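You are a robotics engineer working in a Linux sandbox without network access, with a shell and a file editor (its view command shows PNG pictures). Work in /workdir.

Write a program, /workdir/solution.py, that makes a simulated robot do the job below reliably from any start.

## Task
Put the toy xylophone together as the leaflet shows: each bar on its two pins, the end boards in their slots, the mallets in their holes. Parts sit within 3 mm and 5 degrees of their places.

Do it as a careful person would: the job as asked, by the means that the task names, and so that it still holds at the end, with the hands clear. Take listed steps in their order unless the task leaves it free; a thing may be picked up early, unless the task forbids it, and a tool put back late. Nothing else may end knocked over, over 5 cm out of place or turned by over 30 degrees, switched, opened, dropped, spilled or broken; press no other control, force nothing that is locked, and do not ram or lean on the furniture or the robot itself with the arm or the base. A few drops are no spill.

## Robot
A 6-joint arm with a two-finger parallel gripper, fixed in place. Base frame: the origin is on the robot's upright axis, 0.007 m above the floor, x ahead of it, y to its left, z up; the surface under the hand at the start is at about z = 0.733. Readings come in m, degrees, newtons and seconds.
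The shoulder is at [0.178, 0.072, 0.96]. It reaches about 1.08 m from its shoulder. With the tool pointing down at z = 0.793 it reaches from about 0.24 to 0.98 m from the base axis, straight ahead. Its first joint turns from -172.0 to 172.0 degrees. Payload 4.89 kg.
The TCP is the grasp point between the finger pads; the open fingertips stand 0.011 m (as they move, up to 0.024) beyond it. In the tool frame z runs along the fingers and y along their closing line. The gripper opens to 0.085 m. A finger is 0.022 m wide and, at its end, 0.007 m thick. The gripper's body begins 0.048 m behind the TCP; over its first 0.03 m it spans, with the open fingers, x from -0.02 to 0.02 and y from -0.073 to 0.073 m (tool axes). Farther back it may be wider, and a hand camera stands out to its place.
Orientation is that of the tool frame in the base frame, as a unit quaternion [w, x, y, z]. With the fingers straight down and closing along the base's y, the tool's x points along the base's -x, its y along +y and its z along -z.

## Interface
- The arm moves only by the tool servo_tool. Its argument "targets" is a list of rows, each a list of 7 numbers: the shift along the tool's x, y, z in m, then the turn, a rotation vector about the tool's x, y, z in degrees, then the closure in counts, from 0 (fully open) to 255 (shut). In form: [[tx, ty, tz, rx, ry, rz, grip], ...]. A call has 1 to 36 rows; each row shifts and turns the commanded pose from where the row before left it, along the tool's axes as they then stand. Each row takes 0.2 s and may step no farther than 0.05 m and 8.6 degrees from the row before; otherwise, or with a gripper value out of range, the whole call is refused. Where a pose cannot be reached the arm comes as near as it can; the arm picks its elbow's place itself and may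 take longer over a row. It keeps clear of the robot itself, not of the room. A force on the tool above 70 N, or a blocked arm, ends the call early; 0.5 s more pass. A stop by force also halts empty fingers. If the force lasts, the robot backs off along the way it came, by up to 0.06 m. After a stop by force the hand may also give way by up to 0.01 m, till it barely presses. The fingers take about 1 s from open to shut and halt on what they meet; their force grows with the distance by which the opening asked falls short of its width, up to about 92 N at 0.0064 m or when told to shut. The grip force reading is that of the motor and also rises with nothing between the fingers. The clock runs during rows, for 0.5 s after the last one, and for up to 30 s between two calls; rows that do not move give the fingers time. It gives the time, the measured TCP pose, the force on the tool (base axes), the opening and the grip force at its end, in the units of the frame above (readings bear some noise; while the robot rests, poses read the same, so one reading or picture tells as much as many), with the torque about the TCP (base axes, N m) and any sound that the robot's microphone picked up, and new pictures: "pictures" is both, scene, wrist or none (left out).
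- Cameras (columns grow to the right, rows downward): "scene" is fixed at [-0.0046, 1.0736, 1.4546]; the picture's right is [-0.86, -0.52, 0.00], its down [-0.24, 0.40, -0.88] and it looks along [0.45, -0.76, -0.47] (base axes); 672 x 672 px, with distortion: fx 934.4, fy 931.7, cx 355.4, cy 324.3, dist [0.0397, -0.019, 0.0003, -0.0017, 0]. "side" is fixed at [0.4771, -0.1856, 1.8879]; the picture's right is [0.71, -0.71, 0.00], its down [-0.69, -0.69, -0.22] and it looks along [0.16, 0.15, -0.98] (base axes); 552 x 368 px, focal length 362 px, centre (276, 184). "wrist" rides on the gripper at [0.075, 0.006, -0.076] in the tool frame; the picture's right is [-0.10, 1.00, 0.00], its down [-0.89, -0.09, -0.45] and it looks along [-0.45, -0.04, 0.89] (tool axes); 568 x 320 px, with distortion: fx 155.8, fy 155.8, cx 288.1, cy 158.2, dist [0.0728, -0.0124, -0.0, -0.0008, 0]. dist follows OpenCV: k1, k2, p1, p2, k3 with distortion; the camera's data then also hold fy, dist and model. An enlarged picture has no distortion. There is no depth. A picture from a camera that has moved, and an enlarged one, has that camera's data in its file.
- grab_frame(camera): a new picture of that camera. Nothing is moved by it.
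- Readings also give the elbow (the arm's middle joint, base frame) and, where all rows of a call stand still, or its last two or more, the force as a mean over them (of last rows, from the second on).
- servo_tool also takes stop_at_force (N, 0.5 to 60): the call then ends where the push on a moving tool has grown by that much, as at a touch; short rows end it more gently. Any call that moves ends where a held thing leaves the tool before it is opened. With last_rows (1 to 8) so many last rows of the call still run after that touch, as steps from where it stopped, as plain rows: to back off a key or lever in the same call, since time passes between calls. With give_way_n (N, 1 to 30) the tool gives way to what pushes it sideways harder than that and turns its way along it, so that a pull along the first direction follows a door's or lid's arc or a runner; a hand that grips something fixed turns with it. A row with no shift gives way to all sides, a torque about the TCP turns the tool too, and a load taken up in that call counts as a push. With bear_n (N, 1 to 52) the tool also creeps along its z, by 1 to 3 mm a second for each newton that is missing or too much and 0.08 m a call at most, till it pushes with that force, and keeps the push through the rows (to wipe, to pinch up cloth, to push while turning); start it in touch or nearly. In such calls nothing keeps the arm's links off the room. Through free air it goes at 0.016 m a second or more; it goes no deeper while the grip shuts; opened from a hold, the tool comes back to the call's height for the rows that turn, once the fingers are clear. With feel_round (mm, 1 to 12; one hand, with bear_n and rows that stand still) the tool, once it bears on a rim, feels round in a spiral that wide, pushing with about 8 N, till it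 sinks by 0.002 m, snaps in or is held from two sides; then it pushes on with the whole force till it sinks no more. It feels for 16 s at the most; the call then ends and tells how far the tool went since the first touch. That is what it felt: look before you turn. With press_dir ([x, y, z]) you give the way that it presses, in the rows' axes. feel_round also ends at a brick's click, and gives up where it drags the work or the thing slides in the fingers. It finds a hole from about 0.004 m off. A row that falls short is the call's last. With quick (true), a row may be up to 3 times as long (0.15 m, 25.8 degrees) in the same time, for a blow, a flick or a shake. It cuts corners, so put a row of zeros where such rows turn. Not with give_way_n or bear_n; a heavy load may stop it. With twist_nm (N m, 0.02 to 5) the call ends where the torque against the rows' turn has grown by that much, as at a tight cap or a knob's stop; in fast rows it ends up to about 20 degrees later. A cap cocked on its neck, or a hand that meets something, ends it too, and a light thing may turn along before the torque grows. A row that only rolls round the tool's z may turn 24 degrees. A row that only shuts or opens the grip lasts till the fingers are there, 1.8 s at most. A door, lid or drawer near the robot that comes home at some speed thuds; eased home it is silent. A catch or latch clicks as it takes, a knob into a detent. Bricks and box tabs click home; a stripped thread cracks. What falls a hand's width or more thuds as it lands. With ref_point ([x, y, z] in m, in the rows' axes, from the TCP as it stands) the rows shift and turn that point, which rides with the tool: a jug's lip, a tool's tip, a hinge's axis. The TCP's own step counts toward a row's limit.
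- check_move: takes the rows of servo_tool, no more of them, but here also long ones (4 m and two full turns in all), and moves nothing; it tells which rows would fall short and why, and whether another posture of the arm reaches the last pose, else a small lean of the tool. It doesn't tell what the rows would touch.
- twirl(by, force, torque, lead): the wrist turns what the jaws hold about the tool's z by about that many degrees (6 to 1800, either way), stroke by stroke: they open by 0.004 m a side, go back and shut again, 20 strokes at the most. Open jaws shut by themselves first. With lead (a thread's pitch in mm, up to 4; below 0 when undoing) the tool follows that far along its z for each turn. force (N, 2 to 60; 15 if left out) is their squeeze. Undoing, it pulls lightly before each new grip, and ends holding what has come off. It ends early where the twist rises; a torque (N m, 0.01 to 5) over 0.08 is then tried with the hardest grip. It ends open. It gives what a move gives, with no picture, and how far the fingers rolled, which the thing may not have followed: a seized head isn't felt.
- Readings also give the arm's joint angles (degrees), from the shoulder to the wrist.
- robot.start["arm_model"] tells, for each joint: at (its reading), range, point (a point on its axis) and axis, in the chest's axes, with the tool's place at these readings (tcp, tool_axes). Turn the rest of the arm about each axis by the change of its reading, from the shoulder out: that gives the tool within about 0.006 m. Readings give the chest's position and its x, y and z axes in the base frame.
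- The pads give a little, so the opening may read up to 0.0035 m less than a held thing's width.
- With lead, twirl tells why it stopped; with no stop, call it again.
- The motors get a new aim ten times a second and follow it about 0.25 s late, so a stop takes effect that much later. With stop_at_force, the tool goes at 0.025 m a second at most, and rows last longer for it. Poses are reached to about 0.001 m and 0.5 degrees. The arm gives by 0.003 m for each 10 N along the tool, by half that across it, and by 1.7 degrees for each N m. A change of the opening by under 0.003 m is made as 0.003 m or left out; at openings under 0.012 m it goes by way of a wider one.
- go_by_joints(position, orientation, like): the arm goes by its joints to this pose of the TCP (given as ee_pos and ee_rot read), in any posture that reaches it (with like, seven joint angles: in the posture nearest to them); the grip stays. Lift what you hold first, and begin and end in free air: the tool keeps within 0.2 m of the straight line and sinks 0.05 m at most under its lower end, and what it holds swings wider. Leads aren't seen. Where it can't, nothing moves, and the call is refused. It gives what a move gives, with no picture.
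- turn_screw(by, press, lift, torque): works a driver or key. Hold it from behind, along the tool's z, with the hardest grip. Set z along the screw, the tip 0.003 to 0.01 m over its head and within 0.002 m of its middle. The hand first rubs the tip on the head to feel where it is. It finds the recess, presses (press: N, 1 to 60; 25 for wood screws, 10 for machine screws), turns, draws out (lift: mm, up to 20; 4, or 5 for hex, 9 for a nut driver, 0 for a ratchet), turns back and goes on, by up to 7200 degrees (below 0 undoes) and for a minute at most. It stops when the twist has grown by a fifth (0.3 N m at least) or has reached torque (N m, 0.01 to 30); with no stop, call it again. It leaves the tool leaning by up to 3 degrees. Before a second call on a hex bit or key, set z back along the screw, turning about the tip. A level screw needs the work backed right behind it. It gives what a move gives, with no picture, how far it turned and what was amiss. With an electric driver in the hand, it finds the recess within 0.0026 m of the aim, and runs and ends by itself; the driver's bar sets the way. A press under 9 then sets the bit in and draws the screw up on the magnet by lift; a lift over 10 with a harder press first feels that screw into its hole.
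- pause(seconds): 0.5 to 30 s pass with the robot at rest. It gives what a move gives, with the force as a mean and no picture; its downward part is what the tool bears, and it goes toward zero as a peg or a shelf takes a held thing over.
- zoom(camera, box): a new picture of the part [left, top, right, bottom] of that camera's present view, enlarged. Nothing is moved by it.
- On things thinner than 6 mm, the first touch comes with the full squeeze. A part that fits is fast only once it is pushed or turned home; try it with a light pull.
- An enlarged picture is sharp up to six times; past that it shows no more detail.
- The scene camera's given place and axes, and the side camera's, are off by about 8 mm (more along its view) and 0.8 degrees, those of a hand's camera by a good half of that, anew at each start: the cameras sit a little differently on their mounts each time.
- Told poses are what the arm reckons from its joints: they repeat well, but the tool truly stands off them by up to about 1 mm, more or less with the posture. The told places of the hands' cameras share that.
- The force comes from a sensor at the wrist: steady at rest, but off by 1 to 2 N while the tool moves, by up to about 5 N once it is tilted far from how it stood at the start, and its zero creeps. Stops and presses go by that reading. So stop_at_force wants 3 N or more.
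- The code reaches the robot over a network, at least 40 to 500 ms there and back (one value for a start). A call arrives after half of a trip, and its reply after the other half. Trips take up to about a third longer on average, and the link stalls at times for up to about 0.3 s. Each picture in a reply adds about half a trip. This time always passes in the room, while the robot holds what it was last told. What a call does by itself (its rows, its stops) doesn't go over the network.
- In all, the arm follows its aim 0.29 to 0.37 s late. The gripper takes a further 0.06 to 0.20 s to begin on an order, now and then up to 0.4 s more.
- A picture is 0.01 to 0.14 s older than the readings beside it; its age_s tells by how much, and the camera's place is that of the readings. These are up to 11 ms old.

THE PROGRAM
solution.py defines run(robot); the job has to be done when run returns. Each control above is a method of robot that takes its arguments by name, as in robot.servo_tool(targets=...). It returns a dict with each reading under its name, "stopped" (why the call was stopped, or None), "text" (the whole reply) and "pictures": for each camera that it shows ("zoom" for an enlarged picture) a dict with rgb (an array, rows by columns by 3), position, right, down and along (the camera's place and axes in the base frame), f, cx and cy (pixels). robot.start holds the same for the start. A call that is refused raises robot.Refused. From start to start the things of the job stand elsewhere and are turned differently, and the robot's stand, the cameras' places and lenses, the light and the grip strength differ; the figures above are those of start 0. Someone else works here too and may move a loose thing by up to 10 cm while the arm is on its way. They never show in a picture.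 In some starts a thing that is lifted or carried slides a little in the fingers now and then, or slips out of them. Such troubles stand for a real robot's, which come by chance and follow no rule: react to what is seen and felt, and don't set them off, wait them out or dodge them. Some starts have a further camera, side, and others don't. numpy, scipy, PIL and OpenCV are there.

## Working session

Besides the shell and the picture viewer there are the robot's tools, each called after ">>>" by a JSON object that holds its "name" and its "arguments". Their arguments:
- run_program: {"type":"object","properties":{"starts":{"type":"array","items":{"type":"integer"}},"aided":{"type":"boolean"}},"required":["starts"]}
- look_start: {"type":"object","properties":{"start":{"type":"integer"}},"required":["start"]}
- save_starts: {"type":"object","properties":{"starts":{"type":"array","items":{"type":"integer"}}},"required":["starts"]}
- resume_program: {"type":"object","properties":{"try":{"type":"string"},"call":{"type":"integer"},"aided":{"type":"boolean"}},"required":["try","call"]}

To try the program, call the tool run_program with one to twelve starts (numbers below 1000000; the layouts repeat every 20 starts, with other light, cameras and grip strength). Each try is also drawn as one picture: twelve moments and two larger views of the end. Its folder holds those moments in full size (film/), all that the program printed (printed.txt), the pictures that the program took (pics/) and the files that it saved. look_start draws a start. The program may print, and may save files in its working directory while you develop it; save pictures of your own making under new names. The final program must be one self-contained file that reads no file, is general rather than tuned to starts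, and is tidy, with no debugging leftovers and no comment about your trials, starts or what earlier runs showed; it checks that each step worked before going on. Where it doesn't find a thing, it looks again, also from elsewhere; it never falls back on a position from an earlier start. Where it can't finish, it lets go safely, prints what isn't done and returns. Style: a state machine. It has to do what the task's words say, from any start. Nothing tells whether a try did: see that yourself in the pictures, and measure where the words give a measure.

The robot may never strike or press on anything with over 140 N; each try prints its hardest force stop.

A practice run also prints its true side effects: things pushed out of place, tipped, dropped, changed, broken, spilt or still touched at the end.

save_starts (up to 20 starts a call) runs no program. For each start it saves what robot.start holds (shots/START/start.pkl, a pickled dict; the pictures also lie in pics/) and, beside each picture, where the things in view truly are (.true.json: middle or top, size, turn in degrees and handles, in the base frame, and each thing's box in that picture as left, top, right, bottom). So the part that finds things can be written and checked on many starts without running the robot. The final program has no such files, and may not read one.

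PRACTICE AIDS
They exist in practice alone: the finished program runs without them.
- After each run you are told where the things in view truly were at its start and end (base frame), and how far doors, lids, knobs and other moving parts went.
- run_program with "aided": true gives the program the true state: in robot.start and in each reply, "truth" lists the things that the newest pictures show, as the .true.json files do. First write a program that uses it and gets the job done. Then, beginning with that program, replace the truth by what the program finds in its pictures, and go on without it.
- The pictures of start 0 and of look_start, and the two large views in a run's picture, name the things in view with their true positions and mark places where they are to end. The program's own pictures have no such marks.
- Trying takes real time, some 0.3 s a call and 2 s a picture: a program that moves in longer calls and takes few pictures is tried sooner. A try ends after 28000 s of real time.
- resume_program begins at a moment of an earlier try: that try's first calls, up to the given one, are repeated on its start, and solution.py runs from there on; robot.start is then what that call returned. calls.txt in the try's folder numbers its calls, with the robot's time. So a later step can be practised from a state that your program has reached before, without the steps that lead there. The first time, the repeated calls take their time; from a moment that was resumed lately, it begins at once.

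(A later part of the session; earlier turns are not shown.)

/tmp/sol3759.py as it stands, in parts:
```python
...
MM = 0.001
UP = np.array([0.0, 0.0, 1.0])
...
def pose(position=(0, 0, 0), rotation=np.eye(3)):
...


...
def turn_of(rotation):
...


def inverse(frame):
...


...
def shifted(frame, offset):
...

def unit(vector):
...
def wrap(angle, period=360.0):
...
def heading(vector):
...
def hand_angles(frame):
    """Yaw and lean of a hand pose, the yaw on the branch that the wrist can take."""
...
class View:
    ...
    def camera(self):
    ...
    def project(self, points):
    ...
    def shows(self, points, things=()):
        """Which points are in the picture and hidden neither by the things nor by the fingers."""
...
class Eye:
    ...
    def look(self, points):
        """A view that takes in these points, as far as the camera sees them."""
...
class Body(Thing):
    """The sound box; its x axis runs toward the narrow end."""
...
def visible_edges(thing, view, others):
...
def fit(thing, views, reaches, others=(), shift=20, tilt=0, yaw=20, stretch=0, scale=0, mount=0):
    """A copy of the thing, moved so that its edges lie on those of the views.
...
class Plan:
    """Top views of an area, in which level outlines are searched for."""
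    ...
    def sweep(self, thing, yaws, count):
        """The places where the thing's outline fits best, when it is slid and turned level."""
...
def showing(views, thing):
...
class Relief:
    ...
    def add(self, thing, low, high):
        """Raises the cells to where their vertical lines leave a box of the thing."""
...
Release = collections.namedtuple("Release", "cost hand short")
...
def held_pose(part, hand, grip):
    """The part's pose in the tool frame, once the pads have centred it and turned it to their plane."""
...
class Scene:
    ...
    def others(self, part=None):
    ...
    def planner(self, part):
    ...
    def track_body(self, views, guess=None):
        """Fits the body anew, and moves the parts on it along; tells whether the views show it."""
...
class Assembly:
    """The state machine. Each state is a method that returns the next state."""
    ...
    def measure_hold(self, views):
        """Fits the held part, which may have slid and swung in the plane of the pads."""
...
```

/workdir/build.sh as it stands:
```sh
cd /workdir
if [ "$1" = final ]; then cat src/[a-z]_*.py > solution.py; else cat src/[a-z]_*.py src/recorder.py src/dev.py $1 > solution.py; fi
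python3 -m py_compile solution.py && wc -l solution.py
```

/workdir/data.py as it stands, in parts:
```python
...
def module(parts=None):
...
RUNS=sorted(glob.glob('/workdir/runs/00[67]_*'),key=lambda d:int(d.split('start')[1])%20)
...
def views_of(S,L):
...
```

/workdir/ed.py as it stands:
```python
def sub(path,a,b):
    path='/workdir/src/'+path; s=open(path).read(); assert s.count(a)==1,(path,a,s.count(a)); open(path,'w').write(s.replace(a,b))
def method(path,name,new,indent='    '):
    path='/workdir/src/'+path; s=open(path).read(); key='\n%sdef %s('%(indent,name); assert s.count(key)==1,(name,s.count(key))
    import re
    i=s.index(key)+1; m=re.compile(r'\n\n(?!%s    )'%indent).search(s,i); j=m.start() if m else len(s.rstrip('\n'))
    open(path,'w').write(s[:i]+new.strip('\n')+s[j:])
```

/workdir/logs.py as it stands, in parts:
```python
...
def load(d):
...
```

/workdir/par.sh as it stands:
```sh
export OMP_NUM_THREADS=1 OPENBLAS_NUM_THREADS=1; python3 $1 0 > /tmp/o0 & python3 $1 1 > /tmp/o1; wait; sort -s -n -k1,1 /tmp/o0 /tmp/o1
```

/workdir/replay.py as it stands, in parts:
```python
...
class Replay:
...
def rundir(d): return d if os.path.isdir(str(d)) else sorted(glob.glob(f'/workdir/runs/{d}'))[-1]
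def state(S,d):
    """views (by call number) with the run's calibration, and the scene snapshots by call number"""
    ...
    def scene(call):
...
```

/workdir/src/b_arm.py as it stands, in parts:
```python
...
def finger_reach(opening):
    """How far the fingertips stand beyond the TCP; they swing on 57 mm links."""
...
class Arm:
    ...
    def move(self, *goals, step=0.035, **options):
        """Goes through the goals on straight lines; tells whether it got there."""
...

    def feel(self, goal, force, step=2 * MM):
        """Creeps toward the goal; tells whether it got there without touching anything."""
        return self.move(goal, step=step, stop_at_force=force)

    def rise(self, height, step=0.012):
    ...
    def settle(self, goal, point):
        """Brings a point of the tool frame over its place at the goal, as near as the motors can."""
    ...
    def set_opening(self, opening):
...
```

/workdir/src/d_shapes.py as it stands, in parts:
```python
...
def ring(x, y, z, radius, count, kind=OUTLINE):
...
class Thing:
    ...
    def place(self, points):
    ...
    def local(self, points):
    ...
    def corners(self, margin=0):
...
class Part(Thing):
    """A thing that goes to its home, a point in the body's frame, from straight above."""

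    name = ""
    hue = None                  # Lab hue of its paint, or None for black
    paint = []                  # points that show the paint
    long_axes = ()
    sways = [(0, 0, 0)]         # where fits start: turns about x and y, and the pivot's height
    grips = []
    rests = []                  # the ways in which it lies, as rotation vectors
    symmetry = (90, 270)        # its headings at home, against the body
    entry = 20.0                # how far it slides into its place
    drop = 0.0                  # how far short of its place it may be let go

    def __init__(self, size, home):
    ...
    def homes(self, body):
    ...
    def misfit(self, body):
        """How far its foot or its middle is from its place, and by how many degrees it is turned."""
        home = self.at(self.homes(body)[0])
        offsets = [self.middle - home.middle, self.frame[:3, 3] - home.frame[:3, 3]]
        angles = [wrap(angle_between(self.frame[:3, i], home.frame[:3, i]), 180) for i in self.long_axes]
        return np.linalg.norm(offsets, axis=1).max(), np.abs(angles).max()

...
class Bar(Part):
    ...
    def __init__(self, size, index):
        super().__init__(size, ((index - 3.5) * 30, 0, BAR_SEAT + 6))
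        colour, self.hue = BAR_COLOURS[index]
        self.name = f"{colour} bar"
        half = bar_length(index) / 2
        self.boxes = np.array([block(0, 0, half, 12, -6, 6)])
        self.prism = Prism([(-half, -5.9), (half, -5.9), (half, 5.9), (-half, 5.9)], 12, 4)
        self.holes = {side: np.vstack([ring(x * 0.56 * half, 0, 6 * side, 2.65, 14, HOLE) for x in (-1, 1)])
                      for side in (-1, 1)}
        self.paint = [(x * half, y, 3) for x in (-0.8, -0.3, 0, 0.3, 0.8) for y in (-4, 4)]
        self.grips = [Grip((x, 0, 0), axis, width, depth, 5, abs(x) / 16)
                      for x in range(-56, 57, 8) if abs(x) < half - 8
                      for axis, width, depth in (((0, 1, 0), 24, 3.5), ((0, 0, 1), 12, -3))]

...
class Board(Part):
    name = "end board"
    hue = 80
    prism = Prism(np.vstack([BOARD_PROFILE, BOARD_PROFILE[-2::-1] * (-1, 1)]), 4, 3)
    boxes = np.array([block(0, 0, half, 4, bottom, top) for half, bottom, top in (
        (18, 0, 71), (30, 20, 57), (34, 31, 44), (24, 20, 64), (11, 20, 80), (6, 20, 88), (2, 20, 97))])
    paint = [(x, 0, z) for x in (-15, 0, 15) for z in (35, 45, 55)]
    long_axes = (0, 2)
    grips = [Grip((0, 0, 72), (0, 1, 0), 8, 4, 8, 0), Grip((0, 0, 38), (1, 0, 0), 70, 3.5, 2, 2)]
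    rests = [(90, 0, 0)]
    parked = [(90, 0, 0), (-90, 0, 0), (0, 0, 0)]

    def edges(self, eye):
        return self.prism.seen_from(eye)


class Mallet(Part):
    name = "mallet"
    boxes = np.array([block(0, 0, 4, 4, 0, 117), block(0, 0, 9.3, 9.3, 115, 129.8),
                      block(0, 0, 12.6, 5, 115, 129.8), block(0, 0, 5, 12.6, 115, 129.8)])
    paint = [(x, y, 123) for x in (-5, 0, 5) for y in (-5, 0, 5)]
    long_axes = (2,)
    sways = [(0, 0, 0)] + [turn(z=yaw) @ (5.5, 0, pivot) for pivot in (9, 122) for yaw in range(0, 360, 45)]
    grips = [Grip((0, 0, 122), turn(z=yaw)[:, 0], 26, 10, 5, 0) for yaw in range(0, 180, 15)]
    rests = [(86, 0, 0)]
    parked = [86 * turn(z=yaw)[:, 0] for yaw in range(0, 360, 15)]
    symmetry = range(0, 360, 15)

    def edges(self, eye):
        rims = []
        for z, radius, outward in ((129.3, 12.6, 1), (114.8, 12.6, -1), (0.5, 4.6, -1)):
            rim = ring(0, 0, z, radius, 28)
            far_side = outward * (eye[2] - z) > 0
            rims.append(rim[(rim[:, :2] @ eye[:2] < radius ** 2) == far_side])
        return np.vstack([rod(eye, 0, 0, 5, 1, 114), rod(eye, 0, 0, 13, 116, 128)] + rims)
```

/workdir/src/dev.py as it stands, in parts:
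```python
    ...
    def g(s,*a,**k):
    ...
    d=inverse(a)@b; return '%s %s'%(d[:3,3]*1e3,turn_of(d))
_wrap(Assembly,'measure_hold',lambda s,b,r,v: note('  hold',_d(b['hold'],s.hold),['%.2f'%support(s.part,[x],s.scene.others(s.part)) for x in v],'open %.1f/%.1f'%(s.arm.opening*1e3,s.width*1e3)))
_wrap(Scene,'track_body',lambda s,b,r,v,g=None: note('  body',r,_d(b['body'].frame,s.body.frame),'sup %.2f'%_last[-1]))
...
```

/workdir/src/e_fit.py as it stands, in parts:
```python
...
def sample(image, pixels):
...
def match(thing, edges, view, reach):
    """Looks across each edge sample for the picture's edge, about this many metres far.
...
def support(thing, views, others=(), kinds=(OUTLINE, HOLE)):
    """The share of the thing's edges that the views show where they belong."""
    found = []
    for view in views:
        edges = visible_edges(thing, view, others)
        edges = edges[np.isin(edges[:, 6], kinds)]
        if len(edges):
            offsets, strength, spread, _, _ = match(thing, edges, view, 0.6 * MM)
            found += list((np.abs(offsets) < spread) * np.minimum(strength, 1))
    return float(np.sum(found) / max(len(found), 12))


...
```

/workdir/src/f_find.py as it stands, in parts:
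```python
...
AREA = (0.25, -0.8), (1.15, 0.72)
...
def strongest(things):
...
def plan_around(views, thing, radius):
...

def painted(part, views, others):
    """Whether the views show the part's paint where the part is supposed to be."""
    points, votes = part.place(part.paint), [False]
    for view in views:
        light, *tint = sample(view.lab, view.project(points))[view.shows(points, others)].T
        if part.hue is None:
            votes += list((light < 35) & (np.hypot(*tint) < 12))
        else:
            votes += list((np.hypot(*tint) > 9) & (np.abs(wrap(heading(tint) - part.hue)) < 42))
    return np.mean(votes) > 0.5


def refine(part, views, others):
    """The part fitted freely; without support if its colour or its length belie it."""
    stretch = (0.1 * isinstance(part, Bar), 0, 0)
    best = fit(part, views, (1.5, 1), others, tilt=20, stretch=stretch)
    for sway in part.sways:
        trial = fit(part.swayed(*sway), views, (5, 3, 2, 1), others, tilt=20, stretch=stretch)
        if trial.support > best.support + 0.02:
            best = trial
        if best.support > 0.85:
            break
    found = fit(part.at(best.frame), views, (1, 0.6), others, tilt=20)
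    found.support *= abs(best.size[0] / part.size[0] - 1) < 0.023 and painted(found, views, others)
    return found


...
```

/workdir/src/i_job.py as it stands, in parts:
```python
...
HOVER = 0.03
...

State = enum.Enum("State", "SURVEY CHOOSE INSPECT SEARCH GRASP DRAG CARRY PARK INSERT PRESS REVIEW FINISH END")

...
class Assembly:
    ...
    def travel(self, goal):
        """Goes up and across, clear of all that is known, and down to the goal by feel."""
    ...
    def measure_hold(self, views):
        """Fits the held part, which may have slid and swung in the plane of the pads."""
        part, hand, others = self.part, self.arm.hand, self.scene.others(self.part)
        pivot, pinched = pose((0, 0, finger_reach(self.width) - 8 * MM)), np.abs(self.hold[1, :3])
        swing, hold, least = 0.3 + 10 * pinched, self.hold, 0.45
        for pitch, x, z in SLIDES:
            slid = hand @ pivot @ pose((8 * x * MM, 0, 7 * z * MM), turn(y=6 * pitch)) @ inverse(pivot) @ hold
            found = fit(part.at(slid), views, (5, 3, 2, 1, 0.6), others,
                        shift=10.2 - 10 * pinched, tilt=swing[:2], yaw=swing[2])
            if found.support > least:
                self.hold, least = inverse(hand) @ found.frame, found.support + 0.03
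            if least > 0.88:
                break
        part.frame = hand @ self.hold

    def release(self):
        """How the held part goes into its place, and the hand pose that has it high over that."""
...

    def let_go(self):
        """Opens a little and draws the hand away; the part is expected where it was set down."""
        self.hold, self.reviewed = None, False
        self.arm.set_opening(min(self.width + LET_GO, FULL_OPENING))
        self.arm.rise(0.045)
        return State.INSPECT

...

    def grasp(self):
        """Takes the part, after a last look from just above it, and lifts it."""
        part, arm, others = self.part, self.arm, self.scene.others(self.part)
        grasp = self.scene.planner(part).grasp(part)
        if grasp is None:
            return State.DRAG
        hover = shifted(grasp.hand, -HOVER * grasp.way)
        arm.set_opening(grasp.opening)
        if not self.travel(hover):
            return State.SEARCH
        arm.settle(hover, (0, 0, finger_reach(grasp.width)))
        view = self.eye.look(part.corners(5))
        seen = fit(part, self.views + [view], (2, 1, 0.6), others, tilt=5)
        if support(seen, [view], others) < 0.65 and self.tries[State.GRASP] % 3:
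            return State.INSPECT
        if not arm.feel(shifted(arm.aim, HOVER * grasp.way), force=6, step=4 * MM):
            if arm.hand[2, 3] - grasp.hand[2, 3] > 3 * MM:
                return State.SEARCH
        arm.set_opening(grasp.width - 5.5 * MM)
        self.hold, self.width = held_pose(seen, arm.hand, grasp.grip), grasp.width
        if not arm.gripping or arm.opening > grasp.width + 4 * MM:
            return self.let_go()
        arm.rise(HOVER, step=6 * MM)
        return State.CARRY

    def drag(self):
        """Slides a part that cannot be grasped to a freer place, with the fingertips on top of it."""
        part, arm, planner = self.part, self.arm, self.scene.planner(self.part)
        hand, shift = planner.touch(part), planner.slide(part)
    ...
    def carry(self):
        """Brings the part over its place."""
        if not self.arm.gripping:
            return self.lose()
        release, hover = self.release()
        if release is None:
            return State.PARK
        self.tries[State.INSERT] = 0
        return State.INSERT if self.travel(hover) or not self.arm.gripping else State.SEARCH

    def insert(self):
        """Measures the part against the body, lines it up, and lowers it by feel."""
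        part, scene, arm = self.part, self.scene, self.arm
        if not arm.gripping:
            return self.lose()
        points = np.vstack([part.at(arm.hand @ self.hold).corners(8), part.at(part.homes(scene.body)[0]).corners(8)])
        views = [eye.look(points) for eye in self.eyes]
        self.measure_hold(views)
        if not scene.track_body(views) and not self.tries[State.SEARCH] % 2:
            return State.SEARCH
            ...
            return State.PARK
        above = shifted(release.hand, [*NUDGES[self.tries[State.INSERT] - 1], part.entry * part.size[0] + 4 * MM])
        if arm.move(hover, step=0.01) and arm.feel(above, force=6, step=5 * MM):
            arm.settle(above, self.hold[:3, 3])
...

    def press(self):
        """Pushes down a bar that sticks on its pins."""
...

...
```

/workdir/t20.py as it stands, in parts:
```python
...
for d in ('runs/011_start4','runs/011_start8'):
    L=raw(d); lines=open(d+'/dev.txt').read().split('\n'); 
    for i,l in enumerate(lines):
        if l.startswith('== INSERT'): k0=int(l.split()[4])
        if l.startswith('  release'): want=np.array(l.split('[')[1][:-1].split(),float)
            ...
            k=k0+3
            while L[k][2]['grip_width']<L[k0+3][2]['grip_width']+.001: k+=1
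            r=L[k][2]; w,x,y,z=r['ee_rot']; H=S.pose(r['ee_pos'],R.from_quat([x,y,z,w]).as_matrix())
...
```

```bash
cd /workdir && cat > t21.py <<'E'
from replay import *
S=module()
for run in sys.argv[1:]:
    L,V,sc=state(S,run); print(run); J=None
    for k,(n,a,r) in enumerate(L):
        if 'ee_pos' in r: J=r.get('joint angles') or r.get('joint_angles') or r.get('joints')
        if k not in V or k<46: continue
        v=V[k]; s=sc(max(k,61)); b=sc(61).body
        if v.eye.name!='wrist' or len(S.visible_edges(b,v,s.known))<200: continue
        f=S.fit(b,[v],(3,2,1,.6),s.known+s.holders,shift=5,yaw=1)
        if k<70 or k%3==0: print(' ',k,S.hand_angles(v.fingers.frame).round(),np.round(J),((f.frame-b.frame)[:3,3]*1e3).round(1),S.turn_of(f.frame@S.inverse(b.frame))[2].round(2),round(f.support,2))
E
python3 t21.py 010_start9 | cut -c1-130 | head -32
```

```text
010_start9
  49 [0. 0. 0.] [-10.  32.   0.  74. 106.  90. -11.] [-0.2 -0.4  0.4] 0.03 0.96
  51 [ 0.  0. 28.] [-27.  35.   0.  68.  89.  65. -30.] [-0.8  0.3 -0.6] 0.12 0.9
  53 [35. 22.  0.] [-14.  12.   0. 108. 140.  85. -48.] [-0.1 -0.3  0.2] 0.04 0.96
  55 [80.  0. -0.] [-11.  28.   0.  70.  98.  90. -91.] [ 0.  -0.5  0. ] 0.04 0.94
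  57 [ -0.  -0. -28.] [  6.  36.   0.  69. 101. 118.   8.] [ 0.4 -0.2  1.4] 0.02 0.95
  59 [-80.   0.  -0.] [-11.  28.   0.  70.  98.  90.  69.] [-0.  -0.5  0.9] 0.03 0.95
  84 [0. 0. 0.] [-19.  30.   0.  55.  86.  90. -19.] [-0.2 -0.3  0.3] 0.01 0.94
  114 [18. -1. -0.] [ -2.  31.   0.  87. 118.  90. -19.] [ 0.1 -0.4  0.6] 0.05 0.79
  135 [  9.   3. -18.] [ 10.  28.   0.  73. 101. 108.   1.] [ 0.7 -0.7  0.9] 0.02 0.92
  198 [ 0. -0.  0.] [ 4. 19.  0. 71. 90. 90.  3.] [ 0.4 -0.8 -0.2] 0.02 0.96
  204 [ 0. -0.  0.] [11. 35.  0. 47. 82. 90. 11.] [ 0.7 -0.3 -0.1] 0.04 0.91
  216 [ 0. -0. -0.] [-5. 27.  0. 60. 87. 90. -5.] [ 0.1 -0.1  0. ] 0.0 0.95
  255 [ 6. -2. 18.] [-16.  28.   0.  71.  92.  74. -23.] [-0.4 -0.1 -0.3] 0.06 0.91
  276 [-0.  0.  0.] [-2. 20.  0. 69. 90. 90. -2.] [-0.  -0.6 -0.3] -0.0 0.96
  309 [ 4. -1. 18.] [-18.  29.   0.  70.  92.  73. -23.] [-0.5  0.1 -0.4] 0.05 0.94
  336 [ 0.  0. -0.] [-32.  24.   0.  64.  88.  90. -32.] [-0.9 -0.6  0.5] 0.03 0.94
  363 [18.  8.  3.] [-11.  30.   0.  92. 130.  86. -29.] [0.1 0.  0.4] -0.02 0.83
  405 [-1.  0. 18.] [-23.  32.   0.  65.  91.  74. -23.] [-0.2  0.1  0.1] 0.02 0.95
  435 [-3.  1. 18.] [-25.  34.   0.  63.  90.  73. -22.] [-0.5  0.1 -0.4] 0.04 0.89
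  672 [  0.   0. -18.] [  3.  29.   0.  66.  94. 108.   3.] [ 0.6 -0.8  0.1] 0.1 0.73
```

```bash
cd /workdir && cat > t22.py <<'E'
from replay import *
S=module()
for run in sorted(glob.glob('runs/010*'))[int(sys.argv[1])::2]:
    L,V,sc=state(S,run); out=[]; seen=set()
    for l in open(run+'/dev.txt'):
        if not l.startswith('== INSERT'): continue
        k0=int(l.split('call')[1].split()[0]); s=sc(k0); i=s.parts.index(s.part)
        if k0+2 not in V or i in seen: continue
        seen.add(i); vs=[V[k0+1],V[k0+2]]; hand=vs[0].fingers.frame
        A=S.Assembly.__new__(S.Assembly); A.part=s.part; A.scene=s; A.hold=s.hold; A.width=L[k0][2].get('grip_width',.024); A.arm=types.SimpleNamespace(hand=hand)
        A.measure_hold(vs); p=s.part
        n=S.unit(np.cross(*[p.middle-v.camera[:3,3] for v in vs]))
        P=[S.fit(p,[v],(1.5,1,.6),s.others(p),shift=1,yaw=0).frame[:3,3] for v in vs]
        B=[S.fit(s.body,[v],(1.5,1,.6),s.known+s.holders,shift=1,yaw=0).frame[:3,3] for v in vs]
        out.append('%.1f/%.1f'%((P[0]-P[1])@n*1e3,(B[0]-B[1])@n*1e3))
    print(run.split('start')[1],' '.join(out)); del L,V
E
bash par.sh t22.py
```

```text
4 0.9/0.2 0.7/0.1 0.5/0.3 0.5/0.2 0.3/-0.4 0.3/-0.2 -0.1/-0.3 -0.0/-0.2 1.3/0.3 0.7/-0.8 0.0/-0.0 0.6/-0.2
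5 -0.0/0.3 -0.1/0.2 -0.2/0.1 -0.0/0.1 0.0/0.1 0.3/0.2 -0.0/0.4 0.1/0.2 0.2/0.2 0.3/0.6 0.4/0.1 0.1/0.4
6 0.1/0.2 -0.1/0.1 0.0/0.1 -0.3/0.1 0.1/0.1 0.1/0.0 0.2/-0.0 0.1/-0.1 1.3/-0.0 -0.3/-0.0 0.2/0.1 0.5/0.0
7 -0.3/-0.2 0.2/-0.2 0.0/-0.1 0.1/-0.2 0.4/0.0 -0.1/0.0 0.0/-0.1 0.4/0.1 -0.1/0.1 0.1/0.3 1.1/0.5 0.0/0.2
8 0.5/0.2 0.3/0.1 0.4/0.4 0.3/0.3 0.2/-0.1 0.2/0.0 0.3/0.5 0.2/0.0 1.0/0.0 0.8/-0.2 0.2/0.3 0.7/0.2
9 -0.6/-0.1 0.5/-0.6 0.1/-0.1 -0.4/-0.3 -0.1/0.0 -0.1/-0.1 -0.2/0.4 -0.3/-0.1 0.7/0.3 -0.0/0.2 0.2/0.1 0.6/0.3
10 -0.1/-0.0 -0.2/-0.1 -0.3/-0.2 -0.0/-0.1 0.1/0.1 -0.1/-0.1 0.2/-0.1 0.0/0.0 -0.4/-0.2 -0.3/0.2 0.6/0.3 -0.0/0.1
11 0.2/0.2 0.3/0.2 0.2/0.1 0.1/0.0 0.2/0.1 0.1/0.1 0.4/0.1 0.3/0.1 -0.1/0.1 0.0/0.3 0.6/0.1 0.2/-0.2
```

```bash
cd /workdir && cat > t23.py <<'E'
from replay import *
S=module(); MM=1e-3
for run in ('011_start5','010_start5','010_start7'):
    L=load(rundir(run))[:62]; eyes,V=views_of(S,L); W=V[:22]; plan=S.Plan(W,*S.AREA); print(run,len(S.showing(W,S.Body(S.pose((.7,0,.75)),MM))))
    for size in (.94,1,1.06):
        print('  ',size,[(h,round(float(g.support),3),(g.frame[:2,3]*1e3).round().tolist(),round(S.heading(g.frame[:3,0]))) for h in (.74,.75,.76) for g in plan.sweep(S.Body(S.pose(h*S.UP),size*MM),range(0,360,4),1)])
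E
python3 t23.py; python3 - <<'E'
import pickle
print(sorted(round(pickle.load(open(f'/workdir/cal/cal{i}.pkl','rb'))[0][2,3],3).item() for i in range(20)))
E
```

```text
011_start5 6
   0.94 [(0.74, 0.431, [695.0, 17.0], -100), (0.75, 0.505, [690.0, 17.0], -100), (0.76, 0.338, [688.0, 17.0], -100)]
   1 [(0.74, 0.355, [690.0, 10.0], -100), (0.75, 0.322, [692.0, 27.0], -100), (0.76, 0.291, [685.0, 15.0], -100)]
   1.06 [(0.74, 0.329, [682.0, -0.0], -100), (0.75, 0.275, [682.0, 15.0], -100), (0.76, 0.255, [682.0, 20.0], -100)]
010_start5 6
   0.94 [(0.74, 0.432, [695.0, 17.0], -100), (0.75, 0.506, [690.0, 17.0], -100), (0.76, 0.336, [688.0, 17.0], -100)]
   1 [(0.74, 0.355, [690.0, 10.0], -100), (0.75, 0.322, [692.0, 27.0], -100), (0.76, 0.293, [685.0, 15.0], -100)]
   1.06 [(0.74, 0.329, [682.0, -0.0], -100), (0.75, 0.275, [682.0, 15.0], -100), (0.76, 0.257, [682.0, 20.0], -100)]
010_start7 6
   0.94 [(0.74, 0.377, [762.0, -18.0], -88), (0.75, 0.392, [765.0, -18.0], -88), (0.76, 0.502, [760.0, -18.0], -88)]
   1 [(0.74, 0.379, [768.0, -25.0], -88), (0.75, 0.444, [762.0, -13.0], -88), (0.76, 0.42, [758.0, -10.0], -88)]
   1.06 [(0.74, 0.333, [765.0, -20.0], -88), (0.75, 0.348, [758.0, -3.0], -88), (0.76, 0.334, [755.0, -3.0], -88)]
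[0.741, 0.743, 0.743, 0.744, 0.744, 0.749, 0.749, 0.751, 0.752, 0.752, 0.753, 0.753, 0.753, 0.753, 0.757, 0.758, 0.759, 0.759, 0.761, 0.761]
```

```bash
cd /workdir && python3 - <<'E'
from ed import *
method('f_find.py','find_body','''
def find_body(views):
    """Sweeps for the body, then tries heights and scales; corrects the camera's mount with it."""
    plan, eye = Plan(views, *AREA), views[0].eye
    eye.correction = np.eye(4)
    shapes = [Body(pose(height * UP), size * MM) for size in (0.93, 0.98, 1.03, 1.08)
              for height in np.arange(0.726, 0.78, 0.01)]
    rough = strongest(guess for shape in shapes[1::3] for guess in plan.sweep(shape, range(0, 360, 4), 1))[0]
    plan, trials = plan_around(views, rough, 0.22), []
    yaws = heading(rough.frame[:3, 0]) + np.array([-2, 0, 2, 178, 180, 182])
    for guess in [guess for shape in shapes for guess in plan.sweep(shape, yaws, 1)]:
        eye.correction = np.eye(4)
        trials.append((fit(guess, plan.views, (6, 4, 3, 2, 1), scale=0.03, mount=1), eye.correction))
    body, eye.correction = max(trials, key=lambda trial: trial[0].support)
    return body
''','')
E
cat > t23.py <<'E'
from replay import *
S=module(); MM=1e-3
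f0=S.fit; sup=[]
def f(*a,**k): r=f0(*a,**k); sup.append(r.support); return r
S.fit=f
for i,run in list(enumerate(RUNS+sorted(glob.glob('/workdir/runs/009*')+glob.glob('/workdir/runs/01[01]*'))))[int(sys.argv[1])::2]:
    L=load(run)[:62]; eyes,V=views_of(S,L); W=V[:16 if i<20 else 22]; sup.clear()
    b=S.find_body(W); print(i,'%.2f/%d;'%(b.support,sum(s>.8 for s in sup)))
E
bash par.sh t23.py | tr '\n' ' '
```

```text
0 0.96/4; 1 0.89/4; 2 0.93/6; 3 0.92/6; 4 0.90/7; 5 0.92/3; 6 0.93/5; 7 0.91/6; 8 0.94/6; 9 0.97/5; 10 0.93/5; 11 0.89/7; 12 0.95/6; 13 0.93/6; 14 0.91/5; 15 0.91/6; 16 0.90/6; 17 0.95/7; 18 0.94/5; 19 0.92/6; 20 0.91/5; 21 0.90/4; 22 0.94/6; 23 0.90/4; 24 0.94/5; 25 0.89/6; 26 0.90/5; 27 0.95/4; 28 0.93/6; 29 0.95/7; 30 0.93/5; 31 0.93/4; 32 0.90/5; 33 0.95/4; 34 0.94/5; 
```

```bash
cd /workdir && python3 - <<'E'
from ed import *
sub('e_fit.py','match(thing, edges, view, 0.6 * MM)','match(thing, edges, view, 0.9 * MM)')
sub('f_find.py','views, (1, 0.6), others, tilt=20)','views, (1.5, 1), others, tilt=20)')
method('f_find.py','painted','''
def painted(part, views, others):
    """Whether the views show the part's colours where the part is supposed to be."""
    for hue, points in part.paints:
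        points, votes = part.place(points), [False]
        for view in views:
            light, *tint = sample(view.lab, view.project(points))[view.shows(points, others)].T
            if hue is None:
                votes += list((light < 35) & (np.hypot(*tint) < 12))
            else:
                votes += list((np.hypot(*tint) > 9) & (np.abs(wrap(heading(tint) - hue)) < 42))
        if np.mean(votes) <= (0.8 if hue is None else 0.5):
            return False
    return True
''','')
sub('d_shapes.py','''    hue = None                  # Lab hue of its paint, or None for black
    paint = []                  # points that show the paint
''','''    paints = []                 # Lab hues, or None for black, each with points that show it
''')
sub('d_shapes.py','colour, self.hue =','colour, hue =')
sub('d_shapes.py','self.paint = [(x * half, y, 3) for x in (-0.8, -0.3, 0, 0.3, 0.8) for y in (-4, 4)]','self.paints = [(hue, [(x * half, y, 3) for x in (-0.8, -0.3, 0, 0.3, 0.8) for y in (-4, 4)])]')
sub('d_shapes.py','''    hue = 80
''','')
sub('d_shapes.py','paint = [(x, 0, z) for x in (-15, 0, 15) for z in (35, 45, 55)]','paints = [(80, [(x, 0, z) for x in (-15, 0, 15) for z in (35, 45, 55)])]')
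sub('d_shapes.py','paint = [(x, y, 123) for x in (-5, 0, 5) for y in (-5, 0, 5)]','paints = [(None, ring(0, 0, 122, 8, 8)[:, :3]), (65, [(0, 0, z) for z in range(10, 80, 8)])]')
sub('d_shapes.py','''        """How far its foot or its middle is from its place, and by how many degrees it is turned."""''','''        """How far its foot or its top is from its place, and by how many degrees it is turned."""''')
sub('d_shapes.py','''        offsets = [self.middle - home.middle, self.frame[:3, 3] - home.frame[:3, 3]]
''','''        ends = np.outer([self.boxes[..., 2].min(), self.boxes[..., 2].max()], UP)
        offsets = self.place(ends) - home.place(ends)
''')
sub('i_job.py','''views, (5, 3, 2, 1, 0.6), others,''','''views, (5, 3, 2, 1.5, 1.2), others,''')
sub('i_job.py','''            if found.support > least:
                self.hold, least = inverse(hand) @ found.frame, found.support + 0.03
''','''            agreed = min(support(found, [view], others) for view in views)
            if agreed > least:
                self.hold, least = inverse(hand) @ found.frame, agreed + 0.03
''')
sub('i_job.py','PARK INSERT PRESS','PARK INSERT STRAIGHTEN PRESS')
method('i_job.py','grasp','''
    def grasp(self):
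        """Takes the part, after a last look from just above it, and lifts it."""
        part, arm, body = self.part, self.arm, self.scene.body
        grasp, others = self.scene.planner(part).grasp(part), self.scene.others(part)
        if grasp is None:
            return State.DRAG
        arm.set_opening(grasp.opening)
        if not self.travel(shifted(grasp.hand, -HOVER * grasp.way)):
            return State.SEARCH
        view = self.eye.look(part.corners(5))
        seen = fit(part, self.views + [view], (2, 1.5, 1.2), others, tilt=5)
        if fit(seen, [view], (1.5, 1), others, shift=0.5, yaw=0).support < 0.65 and self.tries[State.GRASP] % 3:
            return State.INSPECT
        goal = shifted(grasp.hand, (seen.place(grasp.grip.point) - part.place(grasp.grip.point)) * (1, 1, 0))
        if arm.feel(goal, force=6, step=4 * MM):
            arm.settle(goal, (0, 0, finger_reach(grasp.width)))
        elif arm.hand[2, 3] - goal[2, 3] > 3 * MM:
            return State.SEARCH
        arm.set_opening(grasp.width - 5.5 * MM)
        self.hold, self.width = held_pose(seen, arm.hand, grasp.grip), grasp.width
        if not arm.gripping or arm.opening > grasp.width + 4 * MM:
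            return self.let_go()
        if not part.drop and np.linalg.norm(body.local(seen.frame[:3, 3]) - part.home) < 3:
            return State.STRAIGHTEN
        arm.rise(HOVER, step=6 * MM)
        return State.CARRY
''')
sub('i_job.py','''    def let_go(self):''','''    def lower(self, release):
        """Lowers the part by feel; tells whether it went in as deep as it should."""
        part, arm = self.part, self.arm
        depth = arm.hand[2, 3] - release.hand[2, 3] - (release.short if part.drop else -5 * MM)
        touched = not arm.feel(shifted(arm.aim, -depth * UP), force=5)
        part.frame = release.hand @ self.hold
        return (touched or part.drop) and abs(arm.hand[2, 3] - release.hand[2, 3] - release.short) < 3 * MM

    def let_go(self):''')
s=open('src/i_job.py').read()
i=s.index("        if arm.move(hover, step=0.01) and"); j=s.index("    def press(self):")
s=s[:i]+'''        if arm.feel(above, force=6, step=5 * MM, via=[shifted(above, max(arm.aim[2, 3] - above[2, 3], 0) * UP)]):
            arm.settle(above, self.hold[:3, 3])
            if self.lower(release):
                return self.let_go()
        arm.rise(max(above[2, 3] - arm.aim[2, 3], 0) + 0.012)
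        return State.INSERT

    def straighten(self):
        """Sets upright a part that leans in its place, without taking it out."""
        arm = self.arm
        hands = [home @ inverse(self.hold) for home in self.part.homes(self.scene.body)]
        hand = min(hands, key=lambda hand: np.linalg.norm(turn_of(inverse(hand) @ arm.hand)))
        arm.feel(shifted(hand, 5 * MM * UP), force=8, step=2 * MM)
        arm.settle(hand, self.hold[:3, 3])
        if self.lower(Release(0, hand, 0)):
            return self.let_go()
        arm.rise(HOVER, step=6 * MM)
        return State.CARRY

'''+s[j:]
s=s.replace("        release, hover = self.release()\n        if release is None or","        release, _ = self.release()\n        if release is None or")
open('src/i_job.py','w').write(s)
sub('b_arm.py','''    def feel(self, goal, force, step=2 * MM):''','''    def feel(self, goal, force, step=2 * MM, via=()):''')
sub('b_arm.py','''self.move(goal, step=step, stop_at_force=force)''','''self.move(*via, goal, step=step, stop_at_force=force)''')
E
bash build.sh; cat > t24.py <<'E'
# re-run track on all INSPECT views; compare with truth for mallets
from moves import *
S=module()
for run in sorted(glob.glob('runs/010*')+glob.glob('runs/009_start[023]'))[int(sys.argv[1])::2]:
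    L,V,sc=state(S,run); out=[]; sups=[]
    H=[l for l in open(run+'/dev.txt') if l.startswith('==')]
    for l,m in zip(H,H[1:]):
        if not l.startswith('== INSPECT'): continue
        k0,k1=[int(x.split('call')[1].split()[0]) for x in (l,m)]; s=sc(k0); p=s.part; vs=[V[k] for k in V if k0<k<=k1]
        if p.misfit(s.body)[0]<.04: s.track_body(vs)
        f=S.refine(p,vs,s.others(p)); sups.append(f.support)
        if isinstance(p,S.Mallet) and p.misfit(s.body)[0]<.04:
            t=min((t for v in vs for t in L[v.call][2]['truth'] if 'mallet' in t['name']),key=lambda t:np.linalg.norm(t['centre']-p.middle))
            out.append('%d:%.1f/%.1f(%.2f)'%(t['tilt'],f.misfit(s.body)[1],f.misfit(s.body)[0]*1e3,f.support))
    print(run.split('start')[1],np.sort(sups)[:5].round(2),' '.join(out)); del L,V
E
bash par.sh t24.py; bash par.sh t12.py | grep -v "\[\]" | cut -c1-200
```

```text
1543 solution.py
0 [0. 0. 0. 0. 0.] 0:0.3/0.6(0.97) 0:0.4/0.6(0.98) 0:0.3/0.5(0.98) 0:0.4/0.8(0.98) 0:0.5/1.0(0.98) 0:0.5/0.8(0.98) 0:1.1/9.7(0.00)
2 [0.82 0.89 0.92 0.92 0.94] 0:0.1/1.3(0.92) 0:0.3/1.3(0.94) 0:0.2/1.2(0.95) 0:0.2/1.2(0.95)
3 [0.93 0.93 0.93 0.95 0.97] 1:0.8/1.9(0.93) 0:0.0/0.7(0.93) 0:0.1/0.7(0.93)
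4 [0.91 0.91 0.91 0.92 0.92] 5:5.4/11.9(0.91) 6:5.8/13.1(0.92) 0:0.1/0.5(0.91) 0:0.1/0.7(0.98)
5 [0.   0.88 0.88 0.94 0.94] 5:5.3/10.0(0.96) 0:0.1/0.5(0.94) 0:0.1/0.6(0.95)
6 [0.   0.88 0.88 0.9  0.92] 0:0.1/0.8(0.93) 0:0.1/0.7(0.98)
7 [0.   0.   0.86 0.91 0.93] 0:0.1/0.7(0.91) 7:7.3/14.6(0.94)
8 [0.91 0.94 0.96 0.96 0.96] 0:0.6/1.6(0.96) 2:1.9/4.6(0.98) 1:0.4/1.3(0.98)
9 [0.   0.64 0.65 0.65 0.72] 5:5.0/11.0(0.91) 0:0.4/1.2(0.92) 0:0.5/2.1(0.92)
10 [0.82 0.92 0.93 0.95 0.95] 0:0.1/0.7(0.93) 3:3.0/6.6(0.95) 1:0.6/1.7(0.95)
11 [0.9  0.91 0.92 0.92 0.92] 2:1.7/3.2(0.97) 1:1.6/2.9(0.99) 0:0.3/1.3(0.97)
1 ['pink bar 0.79 0.9'] t 23.3
2 ['red bar 0.75 2.1'] t 24.0
6 ['mallet 0.79 0.9'] t 24.2
7 ['mallet 0.79 1.7', 'mallet 0.79 1.9'] t 21.3
11 ['mallet 0.79 1.6', 'mallet 0.75 0.6'] t 40.7
12 ['pink bar 0.79 1.1'] t 21.3
```

```bash
cd /workdir && ls && wc -l src/*.py solution.py && cat build.sh
```

```text
__pycache__
an.py
base.py
build.sh
cal
data.py
ed.py
g0.pkl
g1.pkl
logs.py
measure.py
measure2.py
mont.py
moves.py
ortho.py
ov.py
ovh.py
par.sh
pics
replay.py
rp.py
runs
shots
solution.py
src
start0
t1.py
t10.py
t11.py
t12.py
t13.py
t14.py
t15.py
t16.py
t17.py
t18.py
t19.py
t2.py
t20.py
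t21.py
t22.py
t23.py
t24.py
t3.py
t4.py
t5.py
t6.py
t7.py
t8.py
t9.py
tr.py
truthlib.py
v
    96 src/a_head.py
   103 src/b_arm.py
    83 src/c_eye.py
    19 src/collect.py
   302 src/d_shapes.py
    48 src/dev.py
   159 src/e_fit.py
    35 src/exp1.py
   156 src/f_find.py
   148 src/g_plan.py
    79 src/h_scene.py
   352 src/i_job.py
    17 src/recorder.py
  1543 solution.py
  3140 total
cd /workdir
if [ "$1" = final ]; then cat src/[a-z]_*.py > solution.py; else cat src/[a-z]_*.py src/recorder.py src/dev.py $1 > solution.py; fi
python3 -m py_compile solution.py && wc -l solution.py
```

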